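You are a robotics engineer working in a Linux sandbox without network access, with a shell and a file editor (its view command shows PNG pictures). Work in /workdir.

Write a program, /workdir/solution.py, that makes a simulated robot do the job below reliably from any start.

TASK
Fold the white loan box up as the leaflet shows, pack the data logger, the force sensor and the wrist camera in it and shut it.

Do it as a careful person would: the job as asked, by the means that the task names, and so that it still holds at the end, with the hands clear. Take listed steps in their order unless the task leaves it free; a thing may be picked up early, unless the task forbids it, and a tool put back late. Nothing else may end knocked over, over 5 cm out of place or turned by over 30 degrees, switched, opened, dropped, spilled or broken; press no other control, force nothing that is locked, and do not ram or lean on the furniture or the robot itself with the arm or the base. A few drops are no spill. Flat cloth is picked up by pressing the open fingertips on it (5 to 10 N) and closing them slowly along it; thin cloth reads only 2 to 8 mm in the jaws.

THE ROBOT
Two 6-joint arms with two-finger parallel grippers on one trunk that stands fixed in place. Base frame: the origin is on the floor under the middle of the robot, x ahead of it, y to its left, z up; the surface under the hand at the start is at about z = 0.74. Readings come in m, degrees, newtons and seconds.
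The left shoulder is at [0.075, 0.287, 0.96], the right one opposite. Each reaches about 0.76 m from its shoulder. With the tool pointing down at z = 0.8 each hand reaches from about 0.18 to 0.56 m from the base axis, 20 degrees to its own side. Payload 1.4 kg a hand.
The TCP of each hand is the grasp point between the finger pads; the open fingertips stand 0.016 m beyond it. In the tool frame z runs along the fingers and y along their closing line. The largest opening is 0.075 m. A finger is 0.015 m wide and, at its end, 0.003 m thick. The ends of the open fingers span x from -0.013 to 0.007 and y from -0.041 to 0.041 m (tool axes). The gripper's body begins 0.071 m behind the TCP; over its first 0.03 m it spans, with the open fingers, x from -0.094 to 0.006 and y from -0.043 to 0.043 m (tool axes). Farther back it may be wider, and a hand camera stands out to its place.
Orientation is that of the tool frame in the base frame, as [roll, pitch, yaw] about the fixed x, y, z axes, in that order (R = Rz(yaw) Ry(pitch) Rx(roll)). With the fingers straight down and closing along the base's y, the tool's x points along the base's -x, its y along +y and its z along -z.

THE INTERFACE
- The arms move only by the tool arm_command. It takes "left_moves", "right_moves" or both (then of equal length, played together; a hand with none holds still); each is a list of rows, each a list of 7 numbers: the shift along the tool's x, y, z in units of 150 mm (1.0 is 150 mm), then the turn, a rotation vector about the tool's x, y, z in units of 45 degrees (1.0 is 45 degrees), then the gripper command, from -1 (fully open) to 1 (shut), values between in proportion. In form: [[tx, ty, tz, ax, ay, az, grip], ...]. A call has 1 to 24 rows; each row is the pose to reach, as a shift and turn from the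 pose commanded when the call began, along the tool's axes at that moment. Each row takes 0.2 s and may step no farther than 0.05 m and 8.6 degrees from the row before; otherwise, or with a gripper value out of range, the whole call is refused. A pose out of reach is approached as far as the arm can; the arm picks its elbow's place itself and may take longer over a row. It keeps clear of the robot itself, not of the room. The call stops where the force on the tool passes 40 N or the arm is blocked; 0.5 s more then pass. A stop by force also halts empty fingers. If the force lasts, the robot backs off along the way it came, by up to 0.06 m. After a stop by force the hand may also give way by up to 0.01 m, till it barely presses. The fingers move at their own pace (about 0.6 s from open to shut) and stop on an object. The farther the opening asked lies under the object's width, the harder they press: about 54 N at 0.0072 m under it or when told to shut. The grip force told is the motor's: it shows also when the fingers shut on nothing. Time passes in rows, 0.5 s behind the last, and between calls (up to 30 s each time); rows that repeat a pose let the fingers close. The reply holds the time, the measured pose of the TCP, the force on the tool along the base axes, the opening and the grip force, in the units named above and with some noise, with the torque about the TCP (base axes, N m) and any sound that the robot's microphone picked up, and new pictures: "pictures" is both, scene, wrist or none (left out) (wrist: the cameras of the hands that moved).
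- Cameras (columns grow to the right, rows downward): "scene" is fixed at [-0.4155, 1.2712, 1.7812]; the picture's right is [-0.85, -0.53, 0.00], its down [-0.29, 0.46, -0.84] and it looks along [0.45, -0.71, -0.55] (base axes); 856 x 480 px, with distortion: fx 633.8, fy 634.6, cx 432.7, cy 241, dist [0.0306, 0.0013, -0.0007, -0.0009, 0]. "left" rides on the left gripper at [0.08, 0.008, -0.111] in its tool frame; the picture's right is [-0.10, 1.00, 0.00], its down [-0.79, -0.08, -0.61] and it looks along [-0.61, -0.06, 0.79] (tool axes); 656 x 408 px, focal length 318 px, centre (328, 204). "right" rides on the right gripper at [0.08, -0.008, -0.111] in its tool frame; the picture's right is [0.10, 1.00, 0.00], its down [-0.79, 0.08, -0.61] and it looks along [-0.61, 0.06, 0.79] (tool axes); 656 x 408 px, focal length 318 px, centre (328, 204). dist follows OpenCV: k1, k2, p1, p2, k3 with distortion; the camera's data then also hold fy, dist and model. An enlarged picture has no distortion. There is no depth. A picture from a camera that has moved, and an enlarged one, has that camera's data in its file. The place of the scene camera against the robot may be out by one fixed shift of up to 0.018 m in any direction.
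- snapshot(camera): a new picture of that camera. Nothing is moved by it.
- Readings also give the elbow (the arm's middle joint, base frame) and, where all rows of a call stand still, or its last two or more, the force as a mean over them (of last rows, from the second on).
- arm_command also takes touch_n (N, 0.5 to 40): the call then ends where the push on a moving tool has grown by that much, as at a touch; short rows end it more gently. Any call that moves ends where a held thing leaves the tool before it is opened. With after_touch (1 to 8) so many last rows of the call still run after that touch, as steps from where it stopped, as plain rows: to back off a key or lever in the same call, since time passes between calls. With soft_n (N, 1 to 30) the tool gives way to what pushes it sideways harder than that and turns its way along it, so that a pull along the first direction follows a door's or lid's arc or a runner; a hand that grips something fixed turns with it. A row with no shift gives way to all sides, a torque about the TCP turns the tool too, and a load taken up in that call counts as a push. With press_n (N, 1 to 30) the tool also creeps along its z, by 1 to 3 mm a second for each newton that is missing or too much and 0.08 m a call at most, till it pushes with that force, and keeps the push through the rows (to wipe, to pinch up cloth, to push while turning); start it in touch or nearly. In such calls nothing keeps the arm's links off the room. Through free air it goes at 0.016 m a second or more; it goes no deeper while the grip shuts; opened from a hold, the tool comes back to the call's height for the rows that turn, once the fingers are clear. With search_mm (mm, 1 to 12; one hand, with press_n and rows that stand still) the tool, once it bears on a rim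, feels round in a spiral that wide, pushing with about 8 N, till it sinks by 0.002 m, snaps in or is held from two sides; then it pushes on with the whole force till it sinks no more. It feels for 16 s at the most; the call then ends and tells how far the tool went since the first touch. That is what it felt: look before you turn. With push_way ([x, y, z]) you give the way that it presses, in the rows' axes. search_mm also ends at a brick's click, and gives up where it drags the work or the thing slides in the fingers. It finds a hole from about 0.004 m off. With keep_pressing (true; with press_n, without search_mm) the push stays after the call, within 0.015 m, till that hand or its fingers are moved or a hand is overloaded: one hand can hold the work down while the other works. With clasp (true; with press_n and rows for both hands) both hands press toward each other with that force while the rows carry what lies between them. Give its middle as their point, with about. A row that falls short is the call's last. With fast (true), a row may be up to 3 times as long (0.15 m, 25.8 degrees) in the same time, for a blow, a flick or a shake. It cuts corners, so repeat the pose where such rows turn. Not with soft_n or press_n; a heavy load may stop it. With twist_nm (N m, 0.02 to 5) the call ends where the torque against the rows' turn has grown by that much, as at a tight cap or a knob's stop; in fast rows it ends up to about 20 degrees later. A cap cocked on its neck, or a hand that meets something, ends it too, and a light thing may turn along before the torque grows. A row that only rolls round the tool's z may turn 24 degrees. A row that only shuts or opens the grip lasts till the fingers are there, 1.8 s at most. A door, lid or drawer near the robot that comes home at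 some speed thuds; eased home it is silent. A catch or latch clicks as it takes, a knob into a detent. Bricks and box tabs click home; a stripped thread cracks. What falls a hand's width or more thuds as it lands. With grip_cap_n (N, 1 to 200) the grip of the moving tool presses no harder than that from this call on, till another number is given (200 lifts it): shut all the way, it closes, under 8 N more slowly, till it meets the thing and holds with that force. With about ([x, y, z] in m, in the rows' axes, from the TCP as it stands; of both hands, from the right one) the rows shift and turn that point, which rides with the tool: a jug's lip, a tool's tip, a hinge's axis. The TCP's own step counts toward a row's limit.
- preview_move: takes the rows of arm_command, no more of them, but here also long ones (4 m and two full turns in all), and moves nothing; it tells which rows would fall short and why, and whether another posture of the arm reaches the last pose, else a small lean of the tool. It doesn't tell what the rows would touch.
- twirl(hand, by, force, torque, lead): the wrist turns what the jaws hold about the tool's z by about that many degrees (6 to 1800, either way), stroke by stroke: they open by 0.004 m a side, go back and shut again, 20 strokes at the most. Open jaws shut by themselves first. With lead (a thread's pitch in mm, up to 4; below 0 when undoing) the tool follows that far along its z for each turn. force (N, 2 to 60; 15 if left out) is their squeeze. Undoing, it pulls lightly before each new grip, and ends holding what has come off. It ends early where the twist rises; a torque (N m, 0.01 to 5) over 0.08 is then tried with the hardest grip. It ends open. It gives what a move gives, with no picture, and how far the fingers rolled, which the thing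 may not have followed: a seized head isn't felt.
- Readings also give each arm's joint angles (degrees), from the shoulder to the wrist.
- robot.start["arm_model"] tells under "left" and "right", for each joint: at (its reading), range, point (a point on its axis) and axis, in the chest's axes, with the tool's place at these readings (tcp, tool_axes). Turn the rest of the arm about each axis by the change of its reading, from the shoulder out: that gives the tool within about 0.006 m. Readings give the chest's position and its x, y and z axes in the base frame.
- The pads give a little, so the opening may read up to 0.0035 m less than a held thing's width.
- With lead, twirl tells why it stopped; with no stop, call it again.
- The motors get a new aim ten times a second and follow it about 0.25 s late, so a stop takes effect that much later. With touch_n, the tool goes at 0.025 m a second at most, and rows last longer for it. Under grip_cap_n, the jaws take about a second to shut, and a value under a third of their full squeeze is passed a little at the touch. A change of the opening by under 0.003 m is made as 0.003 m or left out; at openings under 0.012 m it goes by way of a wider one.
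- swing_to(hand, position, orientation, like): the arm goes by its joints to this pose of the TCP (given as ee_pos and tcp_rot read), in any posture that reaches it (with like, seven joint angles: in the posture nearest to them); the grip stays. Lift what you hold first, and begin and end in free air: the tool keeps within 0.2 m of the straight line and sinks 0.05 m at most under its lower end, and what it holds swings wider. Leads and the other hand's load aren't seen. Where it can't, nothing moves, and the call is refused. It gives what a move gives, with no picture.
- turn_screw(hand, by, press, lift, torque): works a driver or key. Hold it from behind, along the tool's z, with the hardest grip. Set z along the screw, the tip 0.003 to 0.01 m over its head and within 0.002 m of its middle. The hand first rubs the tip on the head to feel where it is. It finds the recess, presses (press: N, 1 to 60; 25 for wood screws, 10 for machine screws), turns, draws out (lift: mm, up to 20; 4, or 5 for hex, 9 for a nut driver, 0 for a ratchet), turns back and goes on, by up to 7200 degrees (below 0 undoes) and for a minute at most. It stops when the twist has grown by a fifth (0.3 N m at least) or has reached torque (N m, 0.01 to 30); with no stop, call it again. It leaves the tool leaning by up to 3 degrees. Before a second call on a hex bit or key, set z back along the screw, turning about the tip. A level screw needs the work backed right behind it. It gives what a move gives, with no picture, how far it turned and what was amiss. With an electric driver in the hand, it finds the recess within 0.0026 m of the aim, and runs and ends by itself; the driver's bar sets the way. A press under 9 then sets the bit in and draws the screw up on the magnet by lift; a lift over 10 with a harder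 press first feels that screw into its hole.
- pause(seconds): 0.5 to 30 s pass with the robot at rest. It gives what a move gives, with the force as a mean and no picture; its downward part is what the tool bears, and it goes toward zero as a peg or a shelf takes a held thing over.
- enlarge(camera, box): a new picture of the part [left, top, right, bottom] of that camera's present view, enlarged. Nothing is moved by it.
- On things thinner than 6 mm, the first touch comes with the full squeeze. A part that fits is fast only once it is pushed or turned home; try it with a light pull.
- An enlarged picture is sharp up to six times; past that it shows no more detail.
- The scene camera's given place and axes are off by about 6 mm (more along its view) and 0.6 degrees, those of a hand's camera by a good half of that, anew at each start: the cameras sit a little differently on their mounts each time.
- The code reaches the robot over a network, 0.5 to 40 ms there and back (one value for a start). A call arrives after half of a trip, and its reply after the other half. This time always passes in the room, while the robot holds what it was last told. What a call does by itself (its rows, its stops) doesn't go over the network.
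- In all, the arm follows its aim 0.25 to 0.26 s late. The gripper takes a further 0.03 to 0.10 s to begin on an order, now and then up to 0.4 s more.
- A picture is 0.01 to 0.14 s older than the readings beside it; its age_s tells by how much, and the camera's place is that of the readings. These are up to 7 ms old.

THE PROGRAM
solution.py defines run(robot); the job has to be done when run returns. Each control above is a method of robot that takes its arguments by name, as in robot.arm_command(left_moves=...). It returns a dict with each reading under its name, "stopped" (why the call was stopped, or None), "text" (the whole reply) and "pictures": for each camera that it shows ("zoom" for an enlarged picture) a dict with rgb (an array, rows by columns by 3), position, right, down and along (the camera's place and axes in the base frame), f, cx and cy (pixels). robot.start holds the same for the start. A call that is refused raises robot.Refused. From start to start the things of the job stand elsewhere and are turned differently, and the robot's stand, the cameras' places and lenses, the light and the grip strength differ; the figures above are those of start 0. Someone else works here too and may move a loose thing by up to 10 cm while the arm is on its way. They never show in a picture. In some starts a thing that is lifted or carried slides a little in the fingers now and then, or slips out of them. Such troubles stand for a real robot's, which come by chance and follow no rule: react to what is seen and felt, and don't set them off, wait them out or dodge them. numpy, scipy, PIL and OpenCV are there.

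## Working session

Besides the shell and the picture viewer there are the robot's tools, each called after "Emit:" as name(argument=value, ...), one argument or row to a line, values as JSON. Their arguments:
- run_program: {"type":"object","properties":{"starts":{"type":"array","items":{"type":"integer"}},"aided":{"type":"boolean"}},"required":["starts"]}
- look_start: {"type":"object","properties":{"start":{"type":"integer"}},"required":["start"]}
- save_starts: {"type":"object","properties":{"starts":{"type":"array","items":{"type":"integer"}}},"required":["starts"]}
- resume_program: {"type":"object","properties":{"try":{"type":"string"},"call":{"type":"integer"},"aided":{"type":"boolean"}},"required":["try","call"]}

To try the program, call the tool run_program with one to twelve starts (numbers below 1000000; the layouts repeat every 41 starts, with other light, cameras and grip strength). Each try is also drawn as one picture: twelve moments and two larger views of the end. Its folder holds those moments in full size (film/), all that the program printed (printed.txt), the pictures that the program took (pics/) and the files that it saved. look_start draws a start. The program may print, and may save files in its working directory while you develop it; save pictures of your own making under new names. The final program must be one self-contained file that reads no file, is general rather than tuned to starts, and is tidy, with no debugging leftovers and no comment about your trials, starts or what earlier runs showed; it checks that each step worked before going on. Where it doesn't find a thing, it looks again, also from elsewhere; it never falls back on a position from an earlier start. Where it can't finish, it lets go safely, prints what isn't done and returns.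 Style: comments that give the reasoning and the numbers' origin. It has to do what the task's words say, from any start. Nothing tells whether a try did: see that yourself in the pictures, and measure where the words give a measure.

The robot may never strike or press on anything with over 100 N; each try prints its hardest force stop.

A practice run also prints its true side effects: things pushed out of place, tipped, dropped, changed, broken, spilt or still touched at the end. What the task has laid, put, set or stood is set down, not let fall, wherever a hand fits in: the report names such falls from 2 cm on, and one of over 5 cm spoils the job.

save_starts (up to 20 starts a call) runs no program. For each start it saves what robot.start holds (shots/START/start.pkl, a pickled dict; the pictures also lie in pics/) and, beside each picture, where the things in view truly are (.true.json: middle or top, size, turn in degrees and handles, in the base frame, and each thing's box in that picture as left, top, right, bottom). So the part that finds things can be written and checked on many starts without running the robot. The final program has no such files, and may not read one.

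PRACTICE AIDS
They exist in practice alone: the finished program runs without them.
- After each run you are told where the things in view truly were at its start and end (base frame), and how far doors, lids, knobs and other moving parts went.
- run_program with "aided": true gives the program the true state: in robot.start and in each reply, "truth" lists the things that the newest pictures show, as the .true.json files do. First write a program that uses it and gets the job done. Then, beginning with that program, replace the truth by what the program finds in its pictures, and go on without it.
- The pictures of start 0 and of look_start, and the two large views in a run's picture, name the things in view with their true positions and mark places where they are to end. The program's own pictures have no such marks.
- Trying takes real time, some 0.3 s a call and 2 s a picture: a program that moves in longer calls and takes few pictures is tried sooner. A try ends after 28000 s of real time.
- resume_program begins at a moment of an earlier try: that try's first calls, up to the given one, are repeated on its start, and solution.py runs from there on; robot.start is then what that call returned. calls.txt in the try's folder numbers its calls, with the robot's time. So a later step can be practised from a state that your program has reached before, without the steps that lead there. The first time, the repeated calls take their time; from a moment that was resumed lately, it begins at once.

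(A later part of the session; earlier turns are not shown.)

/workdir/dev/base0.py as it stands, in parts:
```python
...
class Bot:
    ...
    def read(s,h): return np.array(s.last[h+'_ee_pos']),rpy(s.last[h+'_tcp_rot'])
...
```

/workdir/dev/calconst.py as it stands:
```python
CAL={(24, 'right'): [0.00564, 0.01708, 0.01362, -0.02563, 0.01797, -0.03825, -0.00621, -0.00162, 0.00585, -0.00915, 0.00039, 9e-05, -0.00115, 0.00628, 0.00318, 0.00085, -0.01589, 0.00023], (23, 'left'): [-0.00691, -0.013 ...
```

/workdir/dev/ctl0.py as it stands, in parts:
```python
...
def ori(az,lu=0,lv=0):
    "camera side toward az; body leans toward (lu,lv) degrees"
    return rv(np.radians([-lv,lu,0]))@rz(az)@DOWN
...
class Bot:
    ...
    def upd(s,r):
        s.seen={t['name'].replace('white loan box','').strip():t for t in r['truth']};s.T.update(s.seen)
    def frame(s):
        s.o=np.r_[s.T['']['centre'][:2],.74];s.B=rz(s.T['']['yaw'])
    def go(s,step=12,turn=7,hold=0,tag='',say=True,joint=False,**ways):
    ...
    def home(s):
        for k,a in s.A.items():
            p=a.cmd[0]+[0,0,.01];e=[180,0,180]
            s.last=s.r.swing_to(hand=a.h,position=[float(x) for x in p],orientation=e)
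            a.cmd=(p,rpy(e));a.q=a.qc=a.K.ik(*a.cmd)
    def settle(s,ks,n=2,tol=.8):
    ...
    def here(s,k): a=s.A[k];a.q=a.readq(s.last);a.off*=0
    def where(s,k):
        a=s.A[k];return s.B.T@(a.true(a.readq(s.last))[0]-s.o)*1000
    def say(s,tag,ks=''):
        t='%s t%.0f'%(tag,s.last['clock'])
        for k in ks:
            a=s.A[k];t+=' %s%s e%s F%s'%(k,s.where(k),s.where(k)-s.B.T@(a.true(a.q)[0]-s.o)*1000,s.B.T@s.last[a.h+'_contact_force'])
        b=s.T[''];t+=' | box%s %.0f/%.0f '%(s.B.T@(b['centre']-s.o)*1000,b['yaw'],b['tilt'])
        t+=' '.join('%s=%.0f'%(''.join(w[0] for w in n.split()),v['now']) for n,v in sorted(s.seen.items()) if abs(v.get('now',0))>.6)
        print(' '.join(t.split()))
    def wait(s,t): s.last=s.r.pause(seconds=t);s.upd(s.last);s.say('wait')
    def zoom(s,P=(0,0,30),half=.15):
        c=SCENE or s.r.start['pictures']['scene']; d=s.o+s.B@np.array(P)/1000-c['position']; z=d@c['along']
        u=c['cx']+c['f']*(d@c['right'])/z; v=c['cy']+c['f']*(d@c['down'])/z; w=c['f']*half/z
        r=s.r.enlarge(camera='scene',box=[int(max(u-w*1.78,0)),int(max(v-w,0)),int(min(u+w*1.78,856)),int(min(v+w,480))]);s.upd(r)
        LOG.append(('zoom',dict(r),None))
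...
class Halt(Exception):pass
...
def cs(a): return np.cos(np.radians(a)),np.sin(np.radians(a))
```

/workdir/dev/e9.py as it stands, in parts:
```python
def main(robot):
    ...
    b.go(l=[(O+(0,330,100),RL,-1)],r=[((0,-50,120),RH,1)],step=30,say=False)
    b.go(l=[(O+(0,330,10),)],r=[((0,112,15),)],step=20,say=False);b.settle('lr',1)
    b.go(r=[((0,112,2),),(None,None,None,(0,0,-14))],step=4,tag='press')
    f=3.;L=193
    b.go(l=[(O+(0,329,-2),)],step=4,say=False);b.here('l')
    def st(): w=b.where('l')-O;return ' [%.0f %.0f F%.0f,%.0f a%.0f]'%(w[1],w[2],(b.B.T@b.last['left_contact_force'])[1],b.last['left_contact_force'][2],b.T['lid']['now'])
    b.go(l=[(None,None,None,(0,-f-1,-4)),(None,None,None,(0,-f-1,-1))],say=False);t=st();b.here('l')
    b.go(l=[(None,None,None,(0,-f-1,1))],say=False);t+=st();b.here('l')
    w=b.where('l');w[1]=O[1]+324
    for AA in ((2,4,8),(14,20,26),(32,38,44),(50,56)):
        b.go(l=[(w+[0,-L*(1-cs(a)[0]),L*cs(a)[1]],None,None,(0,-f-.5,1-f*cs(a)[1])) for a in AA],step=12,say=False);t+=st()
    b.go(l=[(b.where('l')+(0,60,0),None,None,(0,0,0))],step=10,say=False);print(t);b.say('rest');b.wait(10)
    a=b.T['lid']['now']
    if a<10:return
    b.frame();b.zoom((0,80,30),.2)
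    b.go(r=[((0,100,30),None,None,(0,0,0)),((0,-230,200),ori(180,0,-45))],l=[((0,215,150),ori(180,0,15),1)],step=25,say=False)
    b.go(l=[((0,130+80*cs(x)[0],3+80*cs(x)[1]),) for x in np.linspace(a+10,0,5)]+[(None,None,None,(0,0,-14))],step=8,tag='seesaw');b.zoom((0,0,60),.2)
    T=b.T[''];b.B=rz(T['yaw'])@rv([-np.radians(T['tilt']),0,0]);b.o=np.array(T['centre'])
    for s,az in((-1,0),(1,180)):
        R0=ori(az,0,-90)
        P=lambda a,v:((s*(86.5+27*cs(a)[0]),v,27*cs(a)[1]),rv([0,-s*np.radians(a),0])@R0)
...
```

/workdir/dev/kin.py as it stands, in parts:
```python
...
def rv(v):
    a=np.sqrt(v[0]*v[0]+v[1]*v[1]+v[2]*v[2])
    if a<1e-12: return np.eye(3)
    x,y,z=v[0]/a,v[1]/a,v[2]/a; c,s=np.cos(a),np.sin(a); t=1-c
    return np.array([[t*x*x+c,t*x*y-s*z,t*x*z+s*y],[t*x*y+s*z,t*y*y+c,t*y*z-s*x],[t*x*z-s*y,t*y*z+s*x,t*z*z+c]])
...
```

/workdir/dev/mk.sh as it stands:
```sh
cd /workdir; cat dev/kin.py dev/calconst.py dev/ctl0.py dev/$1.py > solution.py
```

Emit:
run_program(
  starts=[23],
  aided=true,
)

```text
start 23: the program ran to its end; ended at 32 s after 15 calls; force stops 0; side effects: loan box back is still touched; picture: runs/022_start23/film.png
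truly, at the start (base frame, m): white loan box middle [0.402, 0.118, 0.741], turned 7.0 degrees; data logger middle [0.292, -0.13, 0.75], turned -66.0 degrees; white loan box inside top [0.402, 0.12, 0.743], turned 7.0 degrees; force sensor middle [0.478, -0.267, 0.75], turned 37.0 degrees; wrist camera middle [0.465, -0.187, 0.75], turned -157.0 degrees; white loan box inner wall middle [0.421, -0.042, 0.741], turned to 0.0 degrees (shut 90.0, open 0.0); white loan box left side middle [0.292, 0.105, 0.741], turned to 0.0 degrees (shut 90.0, open 0.0); white loan box wall top middle [0.418, -0.015, 0.741], turned to -0.0 degrees (shut 90.0, open 0.0); white loan box left front ear middle [0.304, -0.001, 0.741], turned to -0.0 degrees (shut 90.0, open 0.0); white loan box left back ear middle [0.28, 0.21, 0.741], turned to 0.0 degrees (shut 90.0, open 0.0); white loan box front wall middle [0.415, 0.013, 0.741], turned to -0.0 degrees (shut 90.0, open 0.0); white loan box back wall middle [0.39, 0.224, 0.741], turned to -0.0 degrees (shut 90.0, open 0.0); white loan box left lid wing middle [0.278, 0.315, 0.741], turned to 0.0 degrees (shut 90.0, open 0.0); white loan box right front ear middle [0.525, 0.024, 0.741], turned to -0.0 degrees (shut 90.0, open 0.0); white loan box lid middle [0.378, 0.324, 0.741], turned to 0.0 degrees (shut 90.0, open 0.0); white loan box right side middle [0.513, 0.131, 0.741], turned to 0.0 degrees (shut 90.0, open 0.0)
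truly, at the end (base frame, m): white loan box middle [0.402, 0.118, 0.741], turned 7.0 degrees; data logger middle [0.292, -0.13, 0.75], turned -66.0 degrees; white loan box inside top [0.402, 0.12, 0.743], turned 7.0 degrees; force sensor middle [0.478, -0.267, 0.75], turned 37.0 degrees; wrist camera middle [0.465, -0.187, 0.75], turned -157.0 degrees; white loan box back wall middle [0.39, 0.224, 0.741], turned to -0.0 degrees (shut 90.0, open 0.0); white loan box left back ear middle [0.28, 0.21, 0.742], turned to 0.0 degrees (shut 90.0, open 0.0); white loan box lid middle [0.378, 0.324, 0.745], turned to 2.7 degrees (shut 90.0, open 0.0); white loan box right back ear middle [0.5, 0.236, 0.742], turned to 0.0 degrees (shut 90.0, open 0.0); white loan box left side middle [0.292, 0.105, 0.741], turned to 0.0 degrees (shut 90.0, open 0.0); white loan box left lid wing middle [0.278, 0.315, 0.745], turned to 0.0 degrees (shut 90.0, open 0.0); white loan box right side middle [0.513, 0.131, 0.742], turned to 0.0 degrees (shut 90.0, open 0.0); white loan box right lid wing middle [0.478, 0.339, 0.745], turned to 0.0 degrees (shut 90.0, open 0.0); white loan box lid flap middle [0.367, 0.42, 0.75], turned to 1.0 degrees (shut 90.0, open 0.0); white loan box front wall middle [0.415, 0.013, 0.742], turned to -0.0 degrees (shut 90.0, open 0.0); white loan box left front ear middle [0.304, -0.001, 0.742], turned to -0.0 degrees (shut 90.0, open 0.0)
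truly, parts that move: white loan box inner wall turns from 90 (shut) to 0 (open) degrees: 0 at the start, 0 to 0 on the way, 0 at the end; white loan box left side turns from 90 (shut) to 0 (open) degrees: 0 at the start, 0 to 0 on the way, 0 at the end; white loan box wall top turns from 90 (shut) to 0 (open) degrees: -0 at the start, -0 to -0 on the way, -0 at the end; white loan box left front ear turns from 90 (shut) to 0 (open) degrees: -0 at the start, -0 to -0 on the way, -0 at the end; white loan box left back ear turns from 90 (shut) to 0 (open) degrees: 0 at the start, 0 to 0 on the way, 0 at the end; white loan box front wall turns from 90 (shut) to 0 (open) degrees: -0 at the start, -0 to -0 on the way, -0 at the end; white loan box back wall turns from 90 (shut) to 0 (open) degrees: -0 at the start, -0 to -0 on the way, -0 at the end; white loan box left lid wing turns from 90 (shut) to 0 (open) degrees: 0 at the start, 0 to 0 on the way, 0 at the end
press t10 r[ -3.8 108.3 -1.7] e[-3.8 -3.7 -3.7] F[ 0.1 -1.7 17.1] | box[0. 0. 1.] 7/0
 [327 1 F3,4 a0] [327 1 F4,2 a0] [320 30 F3,-2 a8] [291 88 F-0,-1 a3] [256 136 F1,-1 a3] [224 161 F2,-1 a3]
rest t21 | box[0. 0. 1.] 7/0 l=3 lf=1
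wait t32 | box[0. 0. 1.] 7/0 l=3 lf=1
```

```bash
cd /workdir && python3 - <<'EOF'
s=open('dev/e9.py').read()
a=s.index("    w=b.where('l');w[1]");e=s.index("    a=b.T['lid']['now']")
s=s[:a]+'''    w=b.where('l')-O;w[1]=324
    def W(a,out=0,f=3.5,T=.9):
        R=ori(180,0,8-a*1.1);c,s=cs(a);return (w+[0,-L+(L+out)*c,(L+out)*s]-R[:,1]*37.5,R,None,(0,-f*c-T*s,T*c-f*s))
    for AA in ((2,4,8),(12,16),(20,24),(28,32),(38,44),(50,54)):
        b.go(l=[W(a) for a in AA],step=12,say=False);O=-W(AA[-1])[1][:,1]*37.5;t+=st()
    b.go(l=[W(54,25,0,0)],step=10,say=False);print(t);b.say('rest');b.wait(10)
    b.go(l=[((0,280,190),ori(180))],step=20,say=False)
'''+s[e:]
open('dev/e9.py','w').write(s)
EOF
sh dev/mk.sh e9
```

```text
(no output)
```

Emit:
run_program(
  starts=[23],
  aided=true,
)

```text
start 23: the program ran to its end; ended at 51 s after 25 calls; force stops 0; side effects: loan box lid is still touched; picture: runs/023_start23/film.png
truly, at the start (base frame, m): white loan box middle [0.402, 0.118, 0.741], turned 7.0 degrees; data logger middle [0.292, -0.13, 0.75], turned -66.0 degrees; white loan box inside top [0.402, 0.12, 0.743], turned 7.0 degrees; force sensor middle [0.478, -0.267, 0.75], turned 37.0 degrees; wrist camera middle [0.465, -0.187, 0.75], turned -157.0 degrees; white loan box inner wall middle [0.421, -0.042, 0.741], turned to 0.0 degrees (shut 90.0, open 0.0); white loan box left side middle [0.292, 0.105, 0.741], turned to 0.0 degrees (shut 90.0, open 0.0); white loan box wall top middle [0.418, -0.015, 0.741], turned to -0.0 degrees (shut 90.0, open 0.0); white loan box left front ear middle [0.304, -0.001, 0.741], turned to -0.0 degrees (shut 90.0, open 0.0); white loan box left back ear middle [0.28, 0.21, 0.741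], turned to 0.0 degrees (shut 90.0, open 0.0); white loan box front wall middle [0.415, 0.013, 0.741], turned to -0.0 degrees (shut 90.0, open 0.0); white loan box back wall middle [0.39, 0.224, 0.741], turned to -0.0 degrees (shut 90.0, open 0.0); white loan box left lid wing middle [0.278, 0.315, 0.741], turned to 0.0 degrees (shut 90.0, open 0.0); white loan box right front ear middle [0.525, 0.024, 0.741], turned to -0.0 degrees (shut 90.0, open 0.0); white loan box lid middle [0.378, 0.324, 0.741], turned to 0.0 degrees (shut 90.0, open 0.0); white loan box right side middle [0.513, 0.131, 0.741], turned to 0.0 degrees (shut 90.0, open 0.0)
truly, at the end (base frame, m): white loan box middle [0.396, 0.108, 0.758], turned 8.0 degrees; data logger middle [0.292, -0.13, 0.75], turned -66.0 degrees; white loan box inside top [0.395, 0.11, 0.76], turned 8.0 degrees; force sensor middle [0.478, -0.267, 0.75], turned 37.0 degrees; wrist camera middle [0.465, -0.187, 0.75], turned -157.0 degrees; white loan box lid middle [0.369, 0.312, 0.741], turned to 8.9 degrees (shut 90.0, open 0.0); white loan box lid flap middle [0.356, 0.408, 0.742], turned to 1.2 degrees (shut 90.0, open 0.0); white loan box right lid wing middle [0.468, 0.329, 0.741], turned to 0.0 degrees (shut 90.0, open 0.0); white loan box left lid wing middle [0.268, 0.302, 0.741], turned to 0.0 degrees (shut 90.0, open 0.0); white loan box back wall middle [0.382, 0.212, 0.745], turned to -2.4 degrees (shut 90.0, open 0.0); white loan box inner wall middle [0.417, -0.051, 0.777], turned to -0.0 degrees (shut 90.0, open 0.0); white loan box left front ear middle [0.3, -0.013, 0.771], turned to 0.0 degrees (shut 90.0, open 0.0); white loan box right back ear middle [0.492, 0.227, 0.746], turned to 0.0 degrees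 (shut 90.0, open 0.0); white loan box left back ear middle [0.272, 0.197, 0.746], turned to 0.0 degrees (shut 90.0, open 0.0); white loan box wall top middle [0.413, -0.024, 0.774], turned to -0.0 degrees (shut 90.0, open 0.0); white loan box front wall middle [0.41, 0.003, 0.771], turned to -0.0 degrees (shut 90.0, open 0.0)
truly, parts that move: white loan box inner wall turns from 90 (shut) to 0 (open) degrees: 0 at the start, 0 to 0 on the way, -0 at the end; white loan box left side turns from 90 (shut) to 0 (open) degrees: 0 at the start, 0 to 0 on the way, 0 at the end; white loan box wall top turns from 90 (shut) to 0 (open) degrees: -0 at the start, -0 to -0 on the way, -0 at the end; white loan box left front ear turns from 90 (shut) to 0 (open) degrees: -0 at the start, -0 to -0 on the way, 0 at the end; white loan box left back ear turns from 90 (shut) to 0 (open) degrees: 0 at the start, 0 to 0 on the way, 0 at the end; white loan box front wall turns from 90 (shut) to 0 (open) degrees: -0 at the start, -0 to -0 on the way, -0 at the end; white loan box back wall turns from 90 (shut) to 0 (open) degrees: -0 at the start, -2.4 to -0 on the way, -2.4 at the end; white loan box left lid wing turns from 90 (shut) to 0 (open) degrees: 0 at the start, 0 to 0 on the way, 0 at the end
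press t10 r[ -0.5 110.2 -1.1] e[-0.5 -1.8 -3.1] F[ 0.1 -2. 17.5] | box[0. 0. 1.] 7/0
 [327 1 F3,5 a0] [327 1 F4,2 a0] [320 28 F4,-1 a8] [316 53 F3,-2 a15] [306 79 F3,-0 a23] [294 102 F3,1 a31] [270 134 F3,2 a43] [245 157 F5,3 a53]
rest t21 | box[0. 0. 1.] 7/0 l=14 lf=1
wait t31 | box[0. 0. 1.] 7/0 l=15 lf=1
seesaw t44 l[ -3.2 210.3 0.6] e[-3.2 0.3 -2.4] F[ 0.9 0.1 17.7] | box[-7.2 -9.2 18. ] 8/7 bw=-2 l=9 lf=1
IK fail  r [-113.1 -220.    22.5] [ -2.8  53.7 128.   52.   12.1 120.7]
halted
```

```bash
cd /workdir
cat > dev/e8.py <<'EOF'
def main(robot):
    b=Bot(robot,23);b.home()
    RL=ori(150,0,35)
    b.go(l=[((0,65,80),RL,1)],r=[((0,-190,100),ori(180),1)],step=30,say=False)
    b.go(l=[((0,65,10),)],say=False)
    b.go(l=[((0,65,2),),(None,None,None,(0,0,-18))],step=4,tag='press')
    def lift(u,v,L,F,k,f,A):
        ang=lambda:sum(b.T[p]['now'] for p in F)
        RR=ori(180,0,-8);O=RR[:,1]*37.5
        b.go(r=[(O+(u,v-6,50),RR,-1),(O+(u,v-6,10),)],say=False);b.settle('r',1)
        b.go(r=[(O+(u,v-5,-2),)],step=4,say=False)
        def st(): w=b.where('r')-O;return ' [%.0f %.0f F%.0f,%.0f a%.0f]'%(w[1],w[2],(b.B.T@b.last['right_contact_force'])[1],b.last['right_contact_force'][2],ang())
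        t=st();b.here('r')
        b.go(r=[(None,None,None,(0,4,-4)),(None,None,None,(0,4,-1))],say=False);b.here('r')
        b.go(r=[(None,None,None,(0,4,1))],say=False);t+=st();b.here('r')
        w=b.where('r')-O;w[1]=v
        def W(a,out=0,f=f,T=1.):
            R=ori(180,0,-8+a*k);c,s=cs(a);return (w+[0,L-(L+out)*c,(L+out)*s]+R[:,1]*37.5,R,None,(0,f*c+T*s,T*c-f*s))
        for AA in A:
            b.go(r=[W(a) for a in AA],step=8,say=False);O=W(AA[-1])[1][:,1]*37.5;t+=st()
            if ang()<2:break
        b.say('top')
        b.go(r=[W(AA[-1],25,0,0)],step=8,say=False);print(t);b.say('rest');b.frame()
        return ang()
    FA=['inner wall','wall top','front wall']
    for i in range(3):
        if lift(0,-182.6,100,FA,1.35,3.5,((2,4,6,9,12),(16,20),(25,30),(35,40)))>8:break
    else: return
    RR=ori(180,0,-40)
    b.go(r=[((0,-215,70),RR,1),((0,-205,4),)],say=False)
    P=lambda a,r=40:(0,-81.5-r*cs(a)[0]-5*cs(a)[1],3+r*cs(a)[1]-5*cs(a)[0])
    FF=lambda a:np.array([0,cs(a)[1],cs(a)[0]])*(1+a/25)
    b.go(r=[((0,-178,4),),((0,-140,25),),(P(30),None,None,FF(30))],step=6,tag='under')
    a0=30
    for a,h in ((60,0),(90,0),(90,20),(120,0),(150,0),(175,0)):
        b.go(r=[(P(x),None,None,FF(x)) for x in np.linspace(a0,a,8)],step=10,hold=1,tag='push%d'%a)
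        if h:robot.pause(seconds=h);b.zoom((0,-80,30),.12)
        a0=max(a*.3-8,12)
        b.go(r=[(P(x),None,None,FF(x)*(x-a0)/(a-a0)) for x in np.linspace(a,a0,8)],step=10,say=False);b.say('   back')
    b.wait(20);b.zoom((0,-80,30),.12)
EOF
sh dev/mk.sh e8
```

```text
(no output)
```

Emit:
run_program(
  starts=[23],
  aided=true,
)

```text
start 23: the program ran to its end; ended at 38 s after 29 calls; force stops 0; side effects: loan box is still touched; picture: runs/024_start23/film.png
truly, at the start (base frame, m): white loan box middle [0.402, 0.118, 0.741], turned 7.0 degrees; data logger middle [0.292, -0.13, 0.75], turned -66.0 degrees; white loan box inside top [0.402, 0.12, 0.743], turned 7.0 degrees; force sensor middle [0.478, -0.267, 0.75], turned 37.0 degrees; wrist camera middle [0.465, -0.187, 0.75], turned -157.0 degrees; white loan box inner wall middle [0.421, -0.042, 0.741], turned to 0.0 degrees (shut 90.0, open 0.0); white loan box left side middle [0.292, 0.105, 0.741], turned to 0.0 degrees (shut 90.0, open 0.0); white loan box wall top middle [0.418, -0.015, 0.741], turned to -0.0 degrees (shut 90.0, open 0.0); white loan box left front ear middle [0.304, -0.001, 0.741], turned to -0.0 degrees (shut 90.0, open 0.0); white loan box left back ear middle [0.28, 0.21, 0.741], turned to 0.0 degrees (shut 90.0, open 0.0); white loan box front wall middle [0.415, 0.013, 0.741], turned to -0.0 degrees (shut 90.0, open 0.0); white loan box back wall middle [0.39, 0.224, 0.741], turned to -0.0 degrees (shut 90.0, open 0.0); white loan box left lid wing middle [0.278, 0.315, 0.741], turned to 0.0 degrees (shut 90.0, open 0.0); white loan box right front ear middle [0.525, 0.024, 0.741], turned to -0.0 degrees (shut 90.0, open 0.0); white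 loan box lid middle [0.378, 0.324, 0.741], turned to 0.0 degrees (shut 90.0, open 0.0); white loan box right side middle [0.513, 0.131, 0.741], turned to 0.0 degrees (shut 90.0, open 0.0)
truly, at the end (base frame, m): white loan box middle [0.402, 0.117, 0.741], turned 7.0 degrees; data logger middle [0.292, -0.13, 0.75], turned -66.0 degrees; white loan box inside top [0.402, 0.119, 0.743], turned 7.0 degrees; force sensor middle [0.478, -0.267, 0.75], turned 37.0 degrees; wrist camera middle [0.465, -0.187, 0.75], turned -157.0 degrees; white loan box back wall middle [0.39, 0.223, 0.741], turned to 0.0 degrees (shut 90.0, open 0.0); white loan box inner wall middle [0.421, -0.044, 0.742], turned to 0.2 degrees (shut 90.0, open 0.0); white loan box wall top middle [0.418, -0.016, 0.742], turned to -0.0 degrees (shut 90.0, open 0.0); white loan box front wall middle [0.415, 0.011, 0.742], turned to 0.0 degrees (shut 90.0, open 0.0); white loan box left back ear middle [0.28, 0.209, 0.742], turned to 0.0 degrees (shut 90.0, open 0.0); white loan box right back ear middle [0.5, 0.235, 0.742], turned to 0.0 degrees (shut 90.0, open 0.0); white loan box left front ear middle [0.305, -0.003, 0.742], turned to -0.0 degrees (shut 90.0, open 0.0); white loan box lid middle [0.378, 0.323, 0.741], turned to -0.0 degrees (shut 90.0, open 0.0); white loan box right front ear middle [0.525, 0.023, 0.742], turned to -0.0 degrees (shut 90.0, open 0.0); white loan box left side middle [0.292, 0.104, 0.742], turned to 0.0 degrees (shut 90.0, open 0.0); white loan box right side middle [0.513, 0.13, 0.742], turned to 0.0 degrees (shut 90.0, open 0.0)
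truly, parts that move: white loan box inner wall turns from 90 (shut) to 0 (open) degrees: 0 at the start, 0 to 4 on the way, 0.2 at the end; white loan box left side turns from 90 (shut) to 0 (open) degrees: 0 at the start, 0 to 0 on the way, 0 at the end; white loan box wall top turns from 90 (shut) to 0 (open) degrees: -0 at the start, -0.1 to 4.7 on the way, -0 at the end; white loan box left front ear turns from 90 (shut) to 0 (open) degrees: -0 at the start, -0 to -0 on the way, -0 at the end; white loan box left back ear turns from 90 (shut) to 0 (open) degrees: 0 at the start, 0 to 0 on the way, 0 at the end; white loan box front wall turns from 90 (shut) to 0 (open) degrees: -0 at the start, -0 to 8.2 on the way, 0 at the end; white loan box back wall turns from 90 (shut) to 0 (open) degrees: -0 at the start, -0 to -0 on the way, 0 at the end; white loan box left lid wing turns from 90 (shut) to 0 (open) degrees: 0 at the start, 0 to 0 on the way, 0 at the end
press t7 l[-4. 67.9 0.8] e[-4. 2.9 -1.2] F[ 0.7 2.8 23.1] | box[0. 0. 1.] 7/0
top t16 | box[0. 0. 1.] 7/0
 [-187 -1 F-1,6 a0] [-180 2 F-2,-0 a0] [-177 23 F-6,0 a17] [-160 32 F-2,0 a0]
rest t18 | box[0. 0. 1.] 7/0
top t26 | box[-0.1 -1. 1. ] 7/0
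 [-187 -1 F-0,5 a0] [-180 1 F-4,0 a0] [-177 21 F-6,0 a16] [-162 35 F-2,0 a0]
rest t28 | box[-0.1 -1. 1. ] 7/0
top t36 | box[0. 0. 1.] 7/0
 [-187 -1 F-1,5 a0] [-181 1 F-0,1 a0] [-177 21 F-6,0 a16] [-154 33 F-2,0 a0]
rest t38 | box[0. 0. 1.] 7/0
```

```bash
cd /workdir && cat > dev/p1.py <<'EOF'
def seesaw(b,robot,hold=0):
    RH=ori(180,-18,-35)
    RL=ori(180,0,8);O=-RL[:,1]*37.5
    b.go(l=[(O+(0,330,100),RL,-1)],r=[((0,-50,120),RH,1)],step=30,say=False)
    b.go(l=[(O+(0,330,10),)],r=[((0,112,15),)],step=20,say=False);b.settle('lr',1)
    b.go(r=[((0,112,2),),(None,None,None,(0,0,-14))],step=4,say=False)
    f=3.;L=193
    b.go(l=[(O+(0,329,-2),)],step=4,say=False);b.here('l')
    b.go(l=[(None,None,None,(0,-f-1,-4)),(None,None,None,(0,-f-1,-1))],say=False);b.here('l')
    b.go(l=[(None,None,None,(0,-f-1,1))],say=False);b.here('l')
    w=b.where('l')-O;w[1]=324
    def W(a,out=0,f=3.5,T=.9):
        R=ori(180,0,8-a*1.1);c,s=cs(a);return (w+[0,-L+(L+out)*c,(L+out)*s]-R[:,1]*37.5,R,None,(0,-f*c-T*s,T*c-f*s))
    b.go(l=[W(a) for a in (2,4,8,12,16,20,24,28,32,38,44,50,54)],step=12,tag='top')
    for i in range(hold):b.wait(2)
    b.go(l=[W(54,25,0,0)],step=10,say=False);b.say('rest')
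    b.go(l=[((0,280,190),ori(180))],step=20,say=False)
    a=b.T['lid']['now']
    if a<8:raise Halt()
    b.frame()
    b.go(r=[((0,100,30),None,None,(0,0,0)),((0,-230,100),ori(180,0,-45))],l=[((0,215,150),ori(180,0,15),1)],step=25,say=False)
    b.go(l=[((0,130+80*cs(x)[0],3+80*cs(x)[1]),) for x in np.linspace(a+10,0,5)]+[(None,None,None,(0,0,-10))],step=8,tag='seesaw');b.frame()
EOF
cat > dev/e10.py <<'EOF'
def main(robot):
    b=Bot(robot,23);b.home();seesaw(b,robot,3)
    RR=ori(180,0,-58)
    b.go(r=[((0,-215,8),RR,1),((0,-135,6),)],say=False)
    RL=ori(150,0,35)
    b.go(l=[((0,190,70),None,None,(0,0,0)),((0,65,60),RL),((0,65,8),)],say=False)
    b.go(l=[((0,65,2),),(None,None,None,(0,0,-20))],step=4,tag='press');b.frame()
    RR=ori(180,0,-35)
    P=lambda a,r=40:(0,-81.5-r*cs(a)[0]-5*cs(a)[1],3+r*cs(a)[1]-5*cs(a)[0])
    FF=lambda a:np.array([0,cs(a)[1],cs(a)[0]])*(1+a/25)
    b.go(r=[(P(30),RR,None,FF(30))],step=6,tag='under')
    a0=30
    for a,h in ((60,0),(90,0),(90,20),(120,0),(150,0),(175,0)):
        b.go(r=[(P(x),None,None,FF(x)) for x in np.linspace(a0,a,8)],step=10,hold=1,tag='push%d'%a)
        if h:b.wait(h);b.zoom((0,-80,30),.12)
        a0=max(a*.3-8,12)
        b.go(r=[(P(x),None,None,FF(x)*(x-a0)/(a-a0)) for x in np.linspace(a,a0,8)],step=10,say=False);b.say('   back')
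    b.wait(20);b.zoom((0,-80,30),.12)
EOF
echo 'cd /workdir; cat dev/kin.py dev/calconst.py dev/ctl0.py dev/p1.py dev/$1.py > solution.py' > dev/mk.sh; sh dev/mk.sh e10
```

```text
(no output)
```

Emit:
run_program(
  starts=[23],
  aided=true,
)

```text
start 23: the program ran to its end; ended at 125 s after 37 calls; force stops 0; side effects: loan box is still touched; picture: runs/025_start23/film.png
truly, at the start (base frame, m): white loan box middle [0.402, 0.118, 0.741], turned 7.0 degrees; data logger middle [0.292, -0.13, 0.75], turned -66.0 degrees; white loan box inside top [0.402, 0.12, 0.743], turned 7.0 degrees; force sensor middle [0.478, -0.267, 0.75], turned 37.0 degrees; wrist camera middle [0.465, -0.187, 0.75], turned -157.0 degrees; white loan box inner wall middle [0.421, -0.042, 0.741], turned to 0.0 degrees (shut 90.0, open 0.0); white loan box left side middle [0.292, 0.105, 0.741], turned to 0.0 degrees (shut 90.0, open 0.0); white loan box wall top middle [0.418, -0.015, 0.741], turned to -0.0 degrees (shut 90.0, open 0.0); white loan box left front ear middle [0.304, -0.001, 0.741], turned to -0.0 degrees (shut 90.0, open 0.0); white loan box left back ear middle [0.28, 0.21, 0.741], turned to 0.0 degrees (shut 90.0, open 0.0); white loan box front wall middle [0.415, 0.013, 0.741], turned to -0.0 degrees (shut 90.0, open 0.0); white loan box back wall middle [0.39, 0.224, 0.741], turned to -0.0 degrees (shut 90.0, open 0.0); white loan box left lid wing middle [0.278, 0.315, 0.741], turned to 0.0 degrees (shut 90.0, open 0.0); white loan box right front ear middle [0.525, 0.024, 0.741], turned to -0.0 degrees (shut 90.0, open 0.0); white loan box lid middle [0.378, 0.324, 0.741], turned to 0.0 degrees (shut 90.0, open 0.0); white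 loan box right side middle [0.513, 0.131, 0.741], turned to 0.0 degrees (shut 90.0, open 0.0)
truly, at the end (base frame, m): white loan box middle [0.395, 0.104, 0.741], turned 8.0 degrees; data logger middle [0.292, -0.13, 0.75], turned -66.0 degrees; white loan box inside top [0.395, 0.106, 0.743], turned 8.0 degrees; force sensor middle [0.478, -0.267, 0.75], turned 37.0 degrees; wrist camera middle [0.453, -0.111, 0.75], turned -158.0 degrees; white loan box back wall middle [0.381, 0.209, 0.741], turned to 0.0 degrees (shut 90.0, open 0.0); white loan box wall top middle [0.408, 0.013, 0.793], turned to 1.4 degrees (shut 90.0, open 0.0); white loan box front wall middle [0.407, 0.018, 0.766], turned to 79.1 degrees (shut 90.0, open 0.0); white loan box inner wall middle [0.408, 0.009, 0.82], turned to 1.4 degrees (shut 90.0, open 0.0); white loan box left back ear middle [0.271, 0.194, 0.742], turned to 1.3 degrees (shut 90.0, open 0.0); white loan box left front ear middle [0.3, -0.018, 0.742], turned to 0.0 degrees (shut 90.0, open 0.0); white loan box right front ear middle [0.52, 0.012, 0.742], turned to 0.0 degrees (shut 90.0, open 0.0); white loan box right back ear middle [0.491, 0.224, 0.742], turned to 1.3 degrees (shut 90.0, open 0.0); white loan box lid middle [0.368, 0.305, 0.766], turned to 18.9 degrees (shut 90.0, open 0.0); white loan box left side middle [0.285, 0.089, 0.741], turned to 0.0 degrees (shut 90.0, open 0.0); white loan box right side middle [0.505, 0.119, 0.741], turned to 0.0 degrees (shut 90.0, open 0.0)
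truly, parts that move: white loan box inner wall turns from 90 (shut) to 0 (open) degrees: 0 at the start, 0 to 8.6 on the way, 1.4 at the end; white loan box left side turns from 90 (shut) to 0 (open) degrees: 0 at the start, 0 to 0 on the way, 0 at the end; white loan box wall top turns from 90 (shut) to 0 (open) degrees: -0 at the start, -0 to 9.6 on the way, 1.4 at the end; white loan box left front ear turns from 90 (shut) to 0 (open) degrees: -0 at the start, -0 to -0 on the way, 0 at the end; white loan box left back ear turns from 90 (shut) to 0 (open) degrees: 0 at the start, 0 to 7.5 on the way, 1.3 at the end; white loan box front wall turns from 90 (shut) to 0 (open) degrees: -0 at the start, -0 to 141.8 on the way, 79.1 at the end; white loan box back wall turns from 90 (shut) to 0 (open) degrees: -0 at the start, -2.4 to 7.9 on the way, 0 at the end; white loan box left lid wing turns from 90 (shut) to 0 (open) degrees: 0 at the start, 0 to 0 on the way, 0 at the end
top t17 l[ -6.4 221.3 127.9] e[-1.8 0.3 0. ] F[-2.5 3.4 2.6] | box[0. 0. 1.] 7/0 l=53 lf=3
wait t20 | box[0. 0. 1.] 7/0 l=54 lf=3
wait t22 | box[0. 0. 1.] 7/0 l=54 lf=3
wait t25 | box[0. 0. 1.] 7/0 l=54 lf=3
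rest t26 | box[0. 0. 1.] 7/0 l=21 lf=1
seesaw t38 l[ -4.5 210.8 1. ] e[-4.5 0.8 -2. ] F[-0.4 0.6 12.2] | box[-8. -8.1 30. ] 8/12 bw=-2 l=14 lf=1
press t48 l[-6.5 67. 1.5] e[-6.5 2. -0.5] F[ 1.5 3. 23.8] | box[-0.4 -3. 13. ] 8/8 bw=8 fw=10 iw=4 lbe=8 l=19 rbe=8 wt=5
under t50 r[ 1.3 -112.4 27. ] e[1.3 6.2 8.4] F[ 0.1 -1.1 -1.2] | box[ 0.9 -1.1 2. ] 8/0 fw=49 iw=9 lbe=1 l=19 rbe=1 wt=10
push60 t52 r[ 0.9 -100.3 38.3] e[0.9 5.5 3.2] F[ 0.4 -2.3 -2.2] | box[ 0.9 -1.1 4. ] 8/1 bw=2 fw=59 iw=6 lbe=1 l=19 rbe=1 wt=6
back t54 | box[ 0.9 -1.1 1. ] 8/0 fw=47 iw=4 lbe=1 l=19 rbe=1 wt=5
push90 t56 r[ -1.9 -85.5 42.6] e[-1.9 1. -0.4] F[-2.1 -4. -1. ] | box[ 0.9 -1.1 4. ] 8/1 bw=2 fw=81 iw=1 lbe=1 l=19 rbe=1 wt=1
back t59 | box[-0.1 -1. 1. ] 8/0 fw=53 iw=2 lbe=1 l=19 rbe=1 wt=2
push90 t61 r[ 0.2 -82.1 45.8] e[0.2 4.4 2.8] F[-1.4 -4. -1. ] | box[-0.1 -1. 3. ] 8/1 bw=1 fw=87 iw=1 lbe=1 l=19 rbe=1 wt=1
wait t82 | box[-0.1 -1. 3. ] 8/1 bw=1 fw=89 iw=1 lbe=1 l=19 rbe=1 wt=1
back t84 | box[-0.1 -1. 1. ] 8/0 fw=54 iw=1 lbe=1 l=19 rbe=1 wt=1
push120 t88 r[ 0.5 -57.5 38.5] e[ 0.5 8.3 -1.6] F[-1.9 -4.1 1.7] | box[-0.1 -1. 1. ] 8/0 fw=121 iw=1 lbe=1 l=19 rbe=1 wt=1
back t90 | box[-0.1 -1. 1. ] 8/0 fw=60 iw=1 lbe=1 l=19 rbe=1 wt=1
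push150 t93 r[ -0.4 -43.5 29.8] e[-0.4 5.9 2.5] F[-3.4 -4.8 7.2] | box[-0.3 -2. 1. ] 8/0 fw=140 iw=1 lbe=1 l=19 rbe=1 wt=1
back t97 | box[-0.3 -2. 1. ] 8/0 fw=73 iw=1 lbe=1 l=19 rbe=1 wt=1
push175 t101 r[ -1.7 -43.2 26.7] e[-1.7 -1.1 15.2] F[-4.9 -7.1 15.7] | box[-0.3 -2. 1. ] 8/0 fw=142 iw=1 lbe=1 l=19 rbe=1 wt=1
back t104 | box[-0.3 -2. 1. ] 8/0 fw=79 iw=1 lbe=1 l=19 rbe=1 wt=1
wait t125 | box[-0.3 -2. 1. ] 8/0 fw=79 iw=1 lbe=1 l=19 rbe=1 wt=1
```

```bash
cd /workdir && cat > dev/e10.py <<'EOF'
def main(robot):
    b=Bot(robot,23);b.home();seesaw(b,robot,1)
    RR=ori(180,0,-58)
    b.go(r=[((0,-215,8),RR,1),((0,-135,6),)],say=False)
    RL=ori(150,0,35)
    b.go(l=[((0,190,70),None,None,(0,0,0)),((0,55,60),RL),((0,55,8),)],say=False)
    b.go(l=[((0,55,2),),(None,None,None,(0,0,-20))],step=4,say=False);b.frame()
    P=lambda a,r=40:(0,-81.5-r*cs(a)[0]-5*cs(a)[1],3+r*cs(a)[1]-5*cs(a)[0])
    FF=lambda a:np.array([0,cs(a)[1],cs(a)[0]])*(1+a/25)
    RR=lambda a:ori(180,0,-58+a*.2)
    b.go(r=[(P(15),RR(15))],step=6,say=False)
    a0=15;A=lambda:b.T['front wall']['now']
    def pause(h):
        while h>0:b.upd(robot.pause(seconds=min(h,30)));h-=30
    for a,h in ((90,0),(90,5),(90,20),(90,90),(115,20),(150,0),(150,5),(150,20),(150,90)):
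        b.go(r=[(P(x),RR(x),None,FF(x)*(x-a0)/(a-a0)) for x in np.linspace(a0,a,8)],step=20,hold=1,say=False);t='%s: %.1f'%((a,h),A())
        pause(h);t+=' %.1f F%s'%(A(),b.B.T@b.last['right_contact_force'])
        if (a,h)==(150,20):b.zoom((0,-80,30),.1)
        b.go(r=[(P(x),RR(x),None,FF(x)*(x-a0)/(a-a0)) for x in np.linspace(a,a0,8)],step=20,say=False);print(t,'->',A(),b.T['inner wall']['now'])
    pause(60);print('free',A());b.zoom((0,-80,30),.1)
    b.go(r=[((0,-150,130),ori(180,0,-15)),((0,-65,130),),((0,-65,42),)],step=20,say=False)
    Q=lambda a,r=38:(0,-81.5-r*cs(a)[0]+3*cs(a)[1],3+r*cs(a)[1]+1*cs(a)[0])
    for a,h in ((45,5),(0,0),(0,20)):
        b.go(r=[(Q(x),ori(180,0,-10),None,-FF(x)*(100-x)/100) for x in np.linspace(100,a,8)]+[(None,None,None,(0,-2,-6))],step=20,say=False);t='%s: %.1f'%((a,h),A())
        pause(h)
        b.go(r=[(Q(x),ori(180,0,0),None,(0,0,0)) for x in np.linspace(a,125,8)],step=20,say=False);print(t,'->',A(),b.T['inner wall']['now'])
EOF
sh dev/mk.sh e10
```

```text
(no output)
```

Emit:
run_program(
  starts=[23],
  aided=true,
)

```text
start 23: the program ran to its end; ended at 449 s after 61 calls; force stops 0; side effects: loan box is still touched; picture: runs/026_start23/film.png
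truly, at the start (base frame, m): white loan box middle [0.402, 0.118, 0.741], turned 7.0 degrees; data logger middle [0.292, -0.13, 0.75], turned -66.0 degrees; white loan box inside top [0.402, 0.12, 0.743], turned 7.0 degrees; force sensor middle [0.478, -0.267, 0.75], turned 37.0 degrees; wrist camera middle [0.465, -0.187, 0.75], turned -157.0 degrees; white loan box inner wall middle [0.421, -0.042, 0.741], turned to 0.0 degrees (shut 90.0, open 0.0); white loan box left side middle [0.292, 0.105, 0.741], turned to 0.0 degrees (shut 90.0, open 0.0); white loan box wall top middle [0.418, -0.015, 0.741], turned to -0.0 degrees (shut 90.0, open 0.0); white loan box left front ear middle [0.304, -0.001, 0.741], turned to -0.0 degrees (shut 90.0, open 0.0); white loan box left back ear middle [0.28, 0.21, 0.741], turned to 0.0 degrees (shut 90.0, open 0.0); white loan box front wall middle [0.415, 0.013, 0.741], turned to -0.0 degrees (shut 90.0, open 0.0); white loan box back wall middle [0.39, 0.224, 0.741], turned to -0.0 degrees (shut 90.0, open 0.0); white loan box left lid wing middle [0.278, 0.315, 0.741], turned to 0.0 degrees (shut 90.0, open 0.0); white loan box right front ear middle [0.525, 0.024, 0.741], turned to -0.0 degrees (shut 90.0, open 0.0); white loan box lid middle [0.378, 0.324, 0.741], turned to 0.0 degrees (shut 90.0, open 0.0); white loan box right side middle [0.513, 0.131, 0.741], turned to 0.0 degrees (shut 90.0, open 0.0)
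truly, at the end (base frame, m): white loan box middle [0.394, 0.101, 0.741], turned 8.0 degrees; data logger middle [0.292, -0.13, 0.75], turned -66.0 degrees; white loan box inside top [0.394, 0.103, 0.743], turned 8.0 degrees; force sensor middle [0.478, -0.267, 0.75], turned 37.0 degrees; wrist camera middle [0.452, -0.111, 0.75], turned -159.0 degrees; white loan box back wall middle [0.38, 0.206, 0.741], turned to 0.0 degrees (shut 90.0, open 0.0); white loan box front wall middle [0.408, -0.003, 0.749], turned to 17.8 degrees (shut 90.0, open 0.0); white loan box wall top middle [0.411, -0.029, 0.758], turned to 0.6 degrees (shut 90.0, open 0.0); white loan box inner wall middle [0.415, -0.055, 0.767], turned to 0.9 degrees (shut 90.0, open 0.0); white loan box left back ear middle [0.27, 0.191, 0.742], turned to 1.2 degrees (shut 90.0, open 0.0); white loan box right back ear middle [0.49, 0.22, 0.742], turned to 1.2 degrees (shut 90.0, open 0.0); white loan box left side middle [0.284, 0.087, 0.741], turned to 0.0 degrees (shut 90.0, open 0.0); white loan box left front ear middle [0.298, -0.02, 0.742], turned to -0.0 degrees (shut 90.0, open 0.0); white loan box right front ear middle [0.518, 0.009, 0.742], turned to -0.0 degrees (shut 90.0, open 0.0); white loan box right side middle [0.504, 0.116, 0.742], turned to 0.0 degrees (shut 90.0, open 0.0); white loan box lid middle [0.367, 0.303, 0.764], turned to 16.9 degrees (shut 90.0, open 0.0)
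truly, parts that move: white loan box inner wall turns from 90 (shut) to 0 (open) degrees: 0 at the start, 0 to 8 on the way, 0.9 at the end; white loan box left side turns from 90 (shut) to 0 (open) degrees: 0 at the start, 0 to 0 on the way, 0 at the end; white loan box wall top turns from 90 (shut) to 0 (open) degrees: -0 at the start, -0 to 9 on the way, 0.6 at the end; white loan box left front ear turns from 90 (shut) to 0 (open) degrees: -0 at the start, -0 to -0 on the way, -0 at the end; white loan box left back ear turns from 90 (shut) to 0 (open) degrees: 0 at the start, 0 to 6.3 on the way, 1.2 at the end; white loan box front wall turns from 90 (shut) to 0 (open) degrees: -0 at the start, -0 to 142.1 on the way, 17.8 at the end; white loan box back wall turns from 90 (shut) to 0 (open) degrees: -0 at the start, -2.5 to 6.5 on the way, 0 at the end; white loan box left lid wing turns from 90 (shut) to 0 (open) degrees: 0 at the start, 0 to 0 on the way, 0 at the end
top t17 l[ -5. 221.6 127.6] e[-1.1 0.5 -0.4] F[-2.4 3.9 2.3] | box[0. 0. 1.] 7/0 l=53 lf=3
wait t20 | box[0. 0. 1.] 7/0 l=53 lf=3
rest t21 | box[0. 0. 1.] 7/0 l=18 lf=1
seesaw t32 l[ -4.2 210.4 0.9] e[-4.2 0.4 -2.1] F[-0.9 0.1 13. ] | box[ -9.4 -10.9 25. ] 8/9 bw=-2 l=12 lf=1
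(90, 0): 87.9 87.9 F[ 1.  -2.2 -2. ] -> 42.1 1.4
(90, 5): 90.2 90.0 F[ 0.7 -1.7 -1.3] -> 50.1 1.4
(90, 20): 91.4 92.4 F[ 1.2 -2.3 -1.3] -> 52.5 1.4
(90, 90): 93.0 94.6 F[-0.3 -1.2 -1. ] -> 52.8 1.4
(115, 20): 115.9 117.4 F[-2.  -2.5  1.9] -> 54.1 1.3
(150, 0): 140.1 140.1 F[-2.1 -3.9  7.4] -> 75.2 1.3
(150, 5): 141.6 141.8 F[-2.2 -3.   6.1] -> 83.3 1.3
(150, 20): 141.6 141.9 F[-2.8 -2.9  7.1] -> 84.3 1.3
(150, 90): 141.7 142.1 F[-3.1 -2.8  6.6] -> 84.6 1.3
free 84.6
(45, 5): 32.2 -> 47.4 0.9
(0, 0): -0.0 -> 23.1 0.9
(0, 20): -0.0 -> 17.8 0.9
```

```bash
cd /workdir
cat > dev/p1.py <<'EOF'
Z=np.array([0,0,1.])
def flift(b,k,H,e,L,az,names,AS,N,T,kk=1.,lean=8,hold=0):
    H=np.array(H,float);e=np.array(e,float);ax=np.cross(e,Z);hand=b.A[k].h
    ang=lambda:sum(b.T[p]['now'] for p in names)
    def W(a,out=0,z=0,F=None):
        Q=rv(ax*np.radians(a*kk-lean));c,s=cs(a)
        return (H+(L+out)*(c*e+s*Z)+z*Z-Q@e*37.5,Q@ori(az),-1,F)
    def st(a): w=b.where(k)+rv(ax*np.radians(a*kk-lean))@e*37.5-H;F=b.B.T@b.last[hand+'_contact_force'];return ' [%.0f %.0f F%.0f,%.0f a%.0f]'%(np.hypot(w@e,w[2])-L,w[2],F@e,F[2],ang())
    b.go(**{k:[W(0,7,70)]},step=25,say=False);b.go(**{k:[W(0,7,10)]},say=False);b.settle(k,1)
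    b.go(**{k:[W(0,5,-2)]},step=4,say=False);t=st(0);z0=(b.where(k)-W(0)[0])[2];b.here(k)
    b.go(**{k:[(None,None,None,-4*e-4*Z),(None,None,None,-4*e-Z)]},say=False);t+=st(0);b.here(k)
    b.go(**{k:[(None,None,None,-4*e+Z)]},say=False);t+=st(0);b.here(k)
    for AA in AS:
        b.go(**{k:[W(a,0,z0+1,-N*(cs(a)[0]*e+cs(a)[1]*Z)+T*(.3+a/50)*(cs(a)[0]*Z-cs(a)[1]*e)) for a in AA]},step=12,say=False);t+=st(AA[-1])
        if ang()<AA[-1]/2:break
    else: b.upd(b.r.pause(seconds=hold or .5))
    b.go(**{k:[W(AA[-1],20,10,(0,0,0))]},step=8,say=False);print(t,'->',ang());b.frame()
    return ang()
EOF
cat > dev/e11.py <<'EOF'
def main(robot):
    b=Bot(robot,23);b.home()
    RH=ori(180,-10,-35)
    b.go(l=[((0,120,150),ori(90),-1)],r=[((0,-62,100),RH,1)],step=30,say=False)
    b.go(r=[((0,-62,15),)],step=20,say=False)
    b.go(r=[((0,-62,2),),(None,None,None,(0,0,-18))],step=4,tag='press')
    for s,n in((-1,'left side'),(1,'right side')):
        for N,lean in((3,8),(4.5,8),(3.5,2),(3.5,14)):
            if flift(b,'l',(s*86.5,40,0),(s,0,0),49.2,90,[n],((3,6,10),(15,20),(25,30),(36,42),(48,54)),N,1.8,1,lean,5)>10:break
    b.zoom()
EOF
sh dev/mk.sh e11
```

```text
(no output)
```

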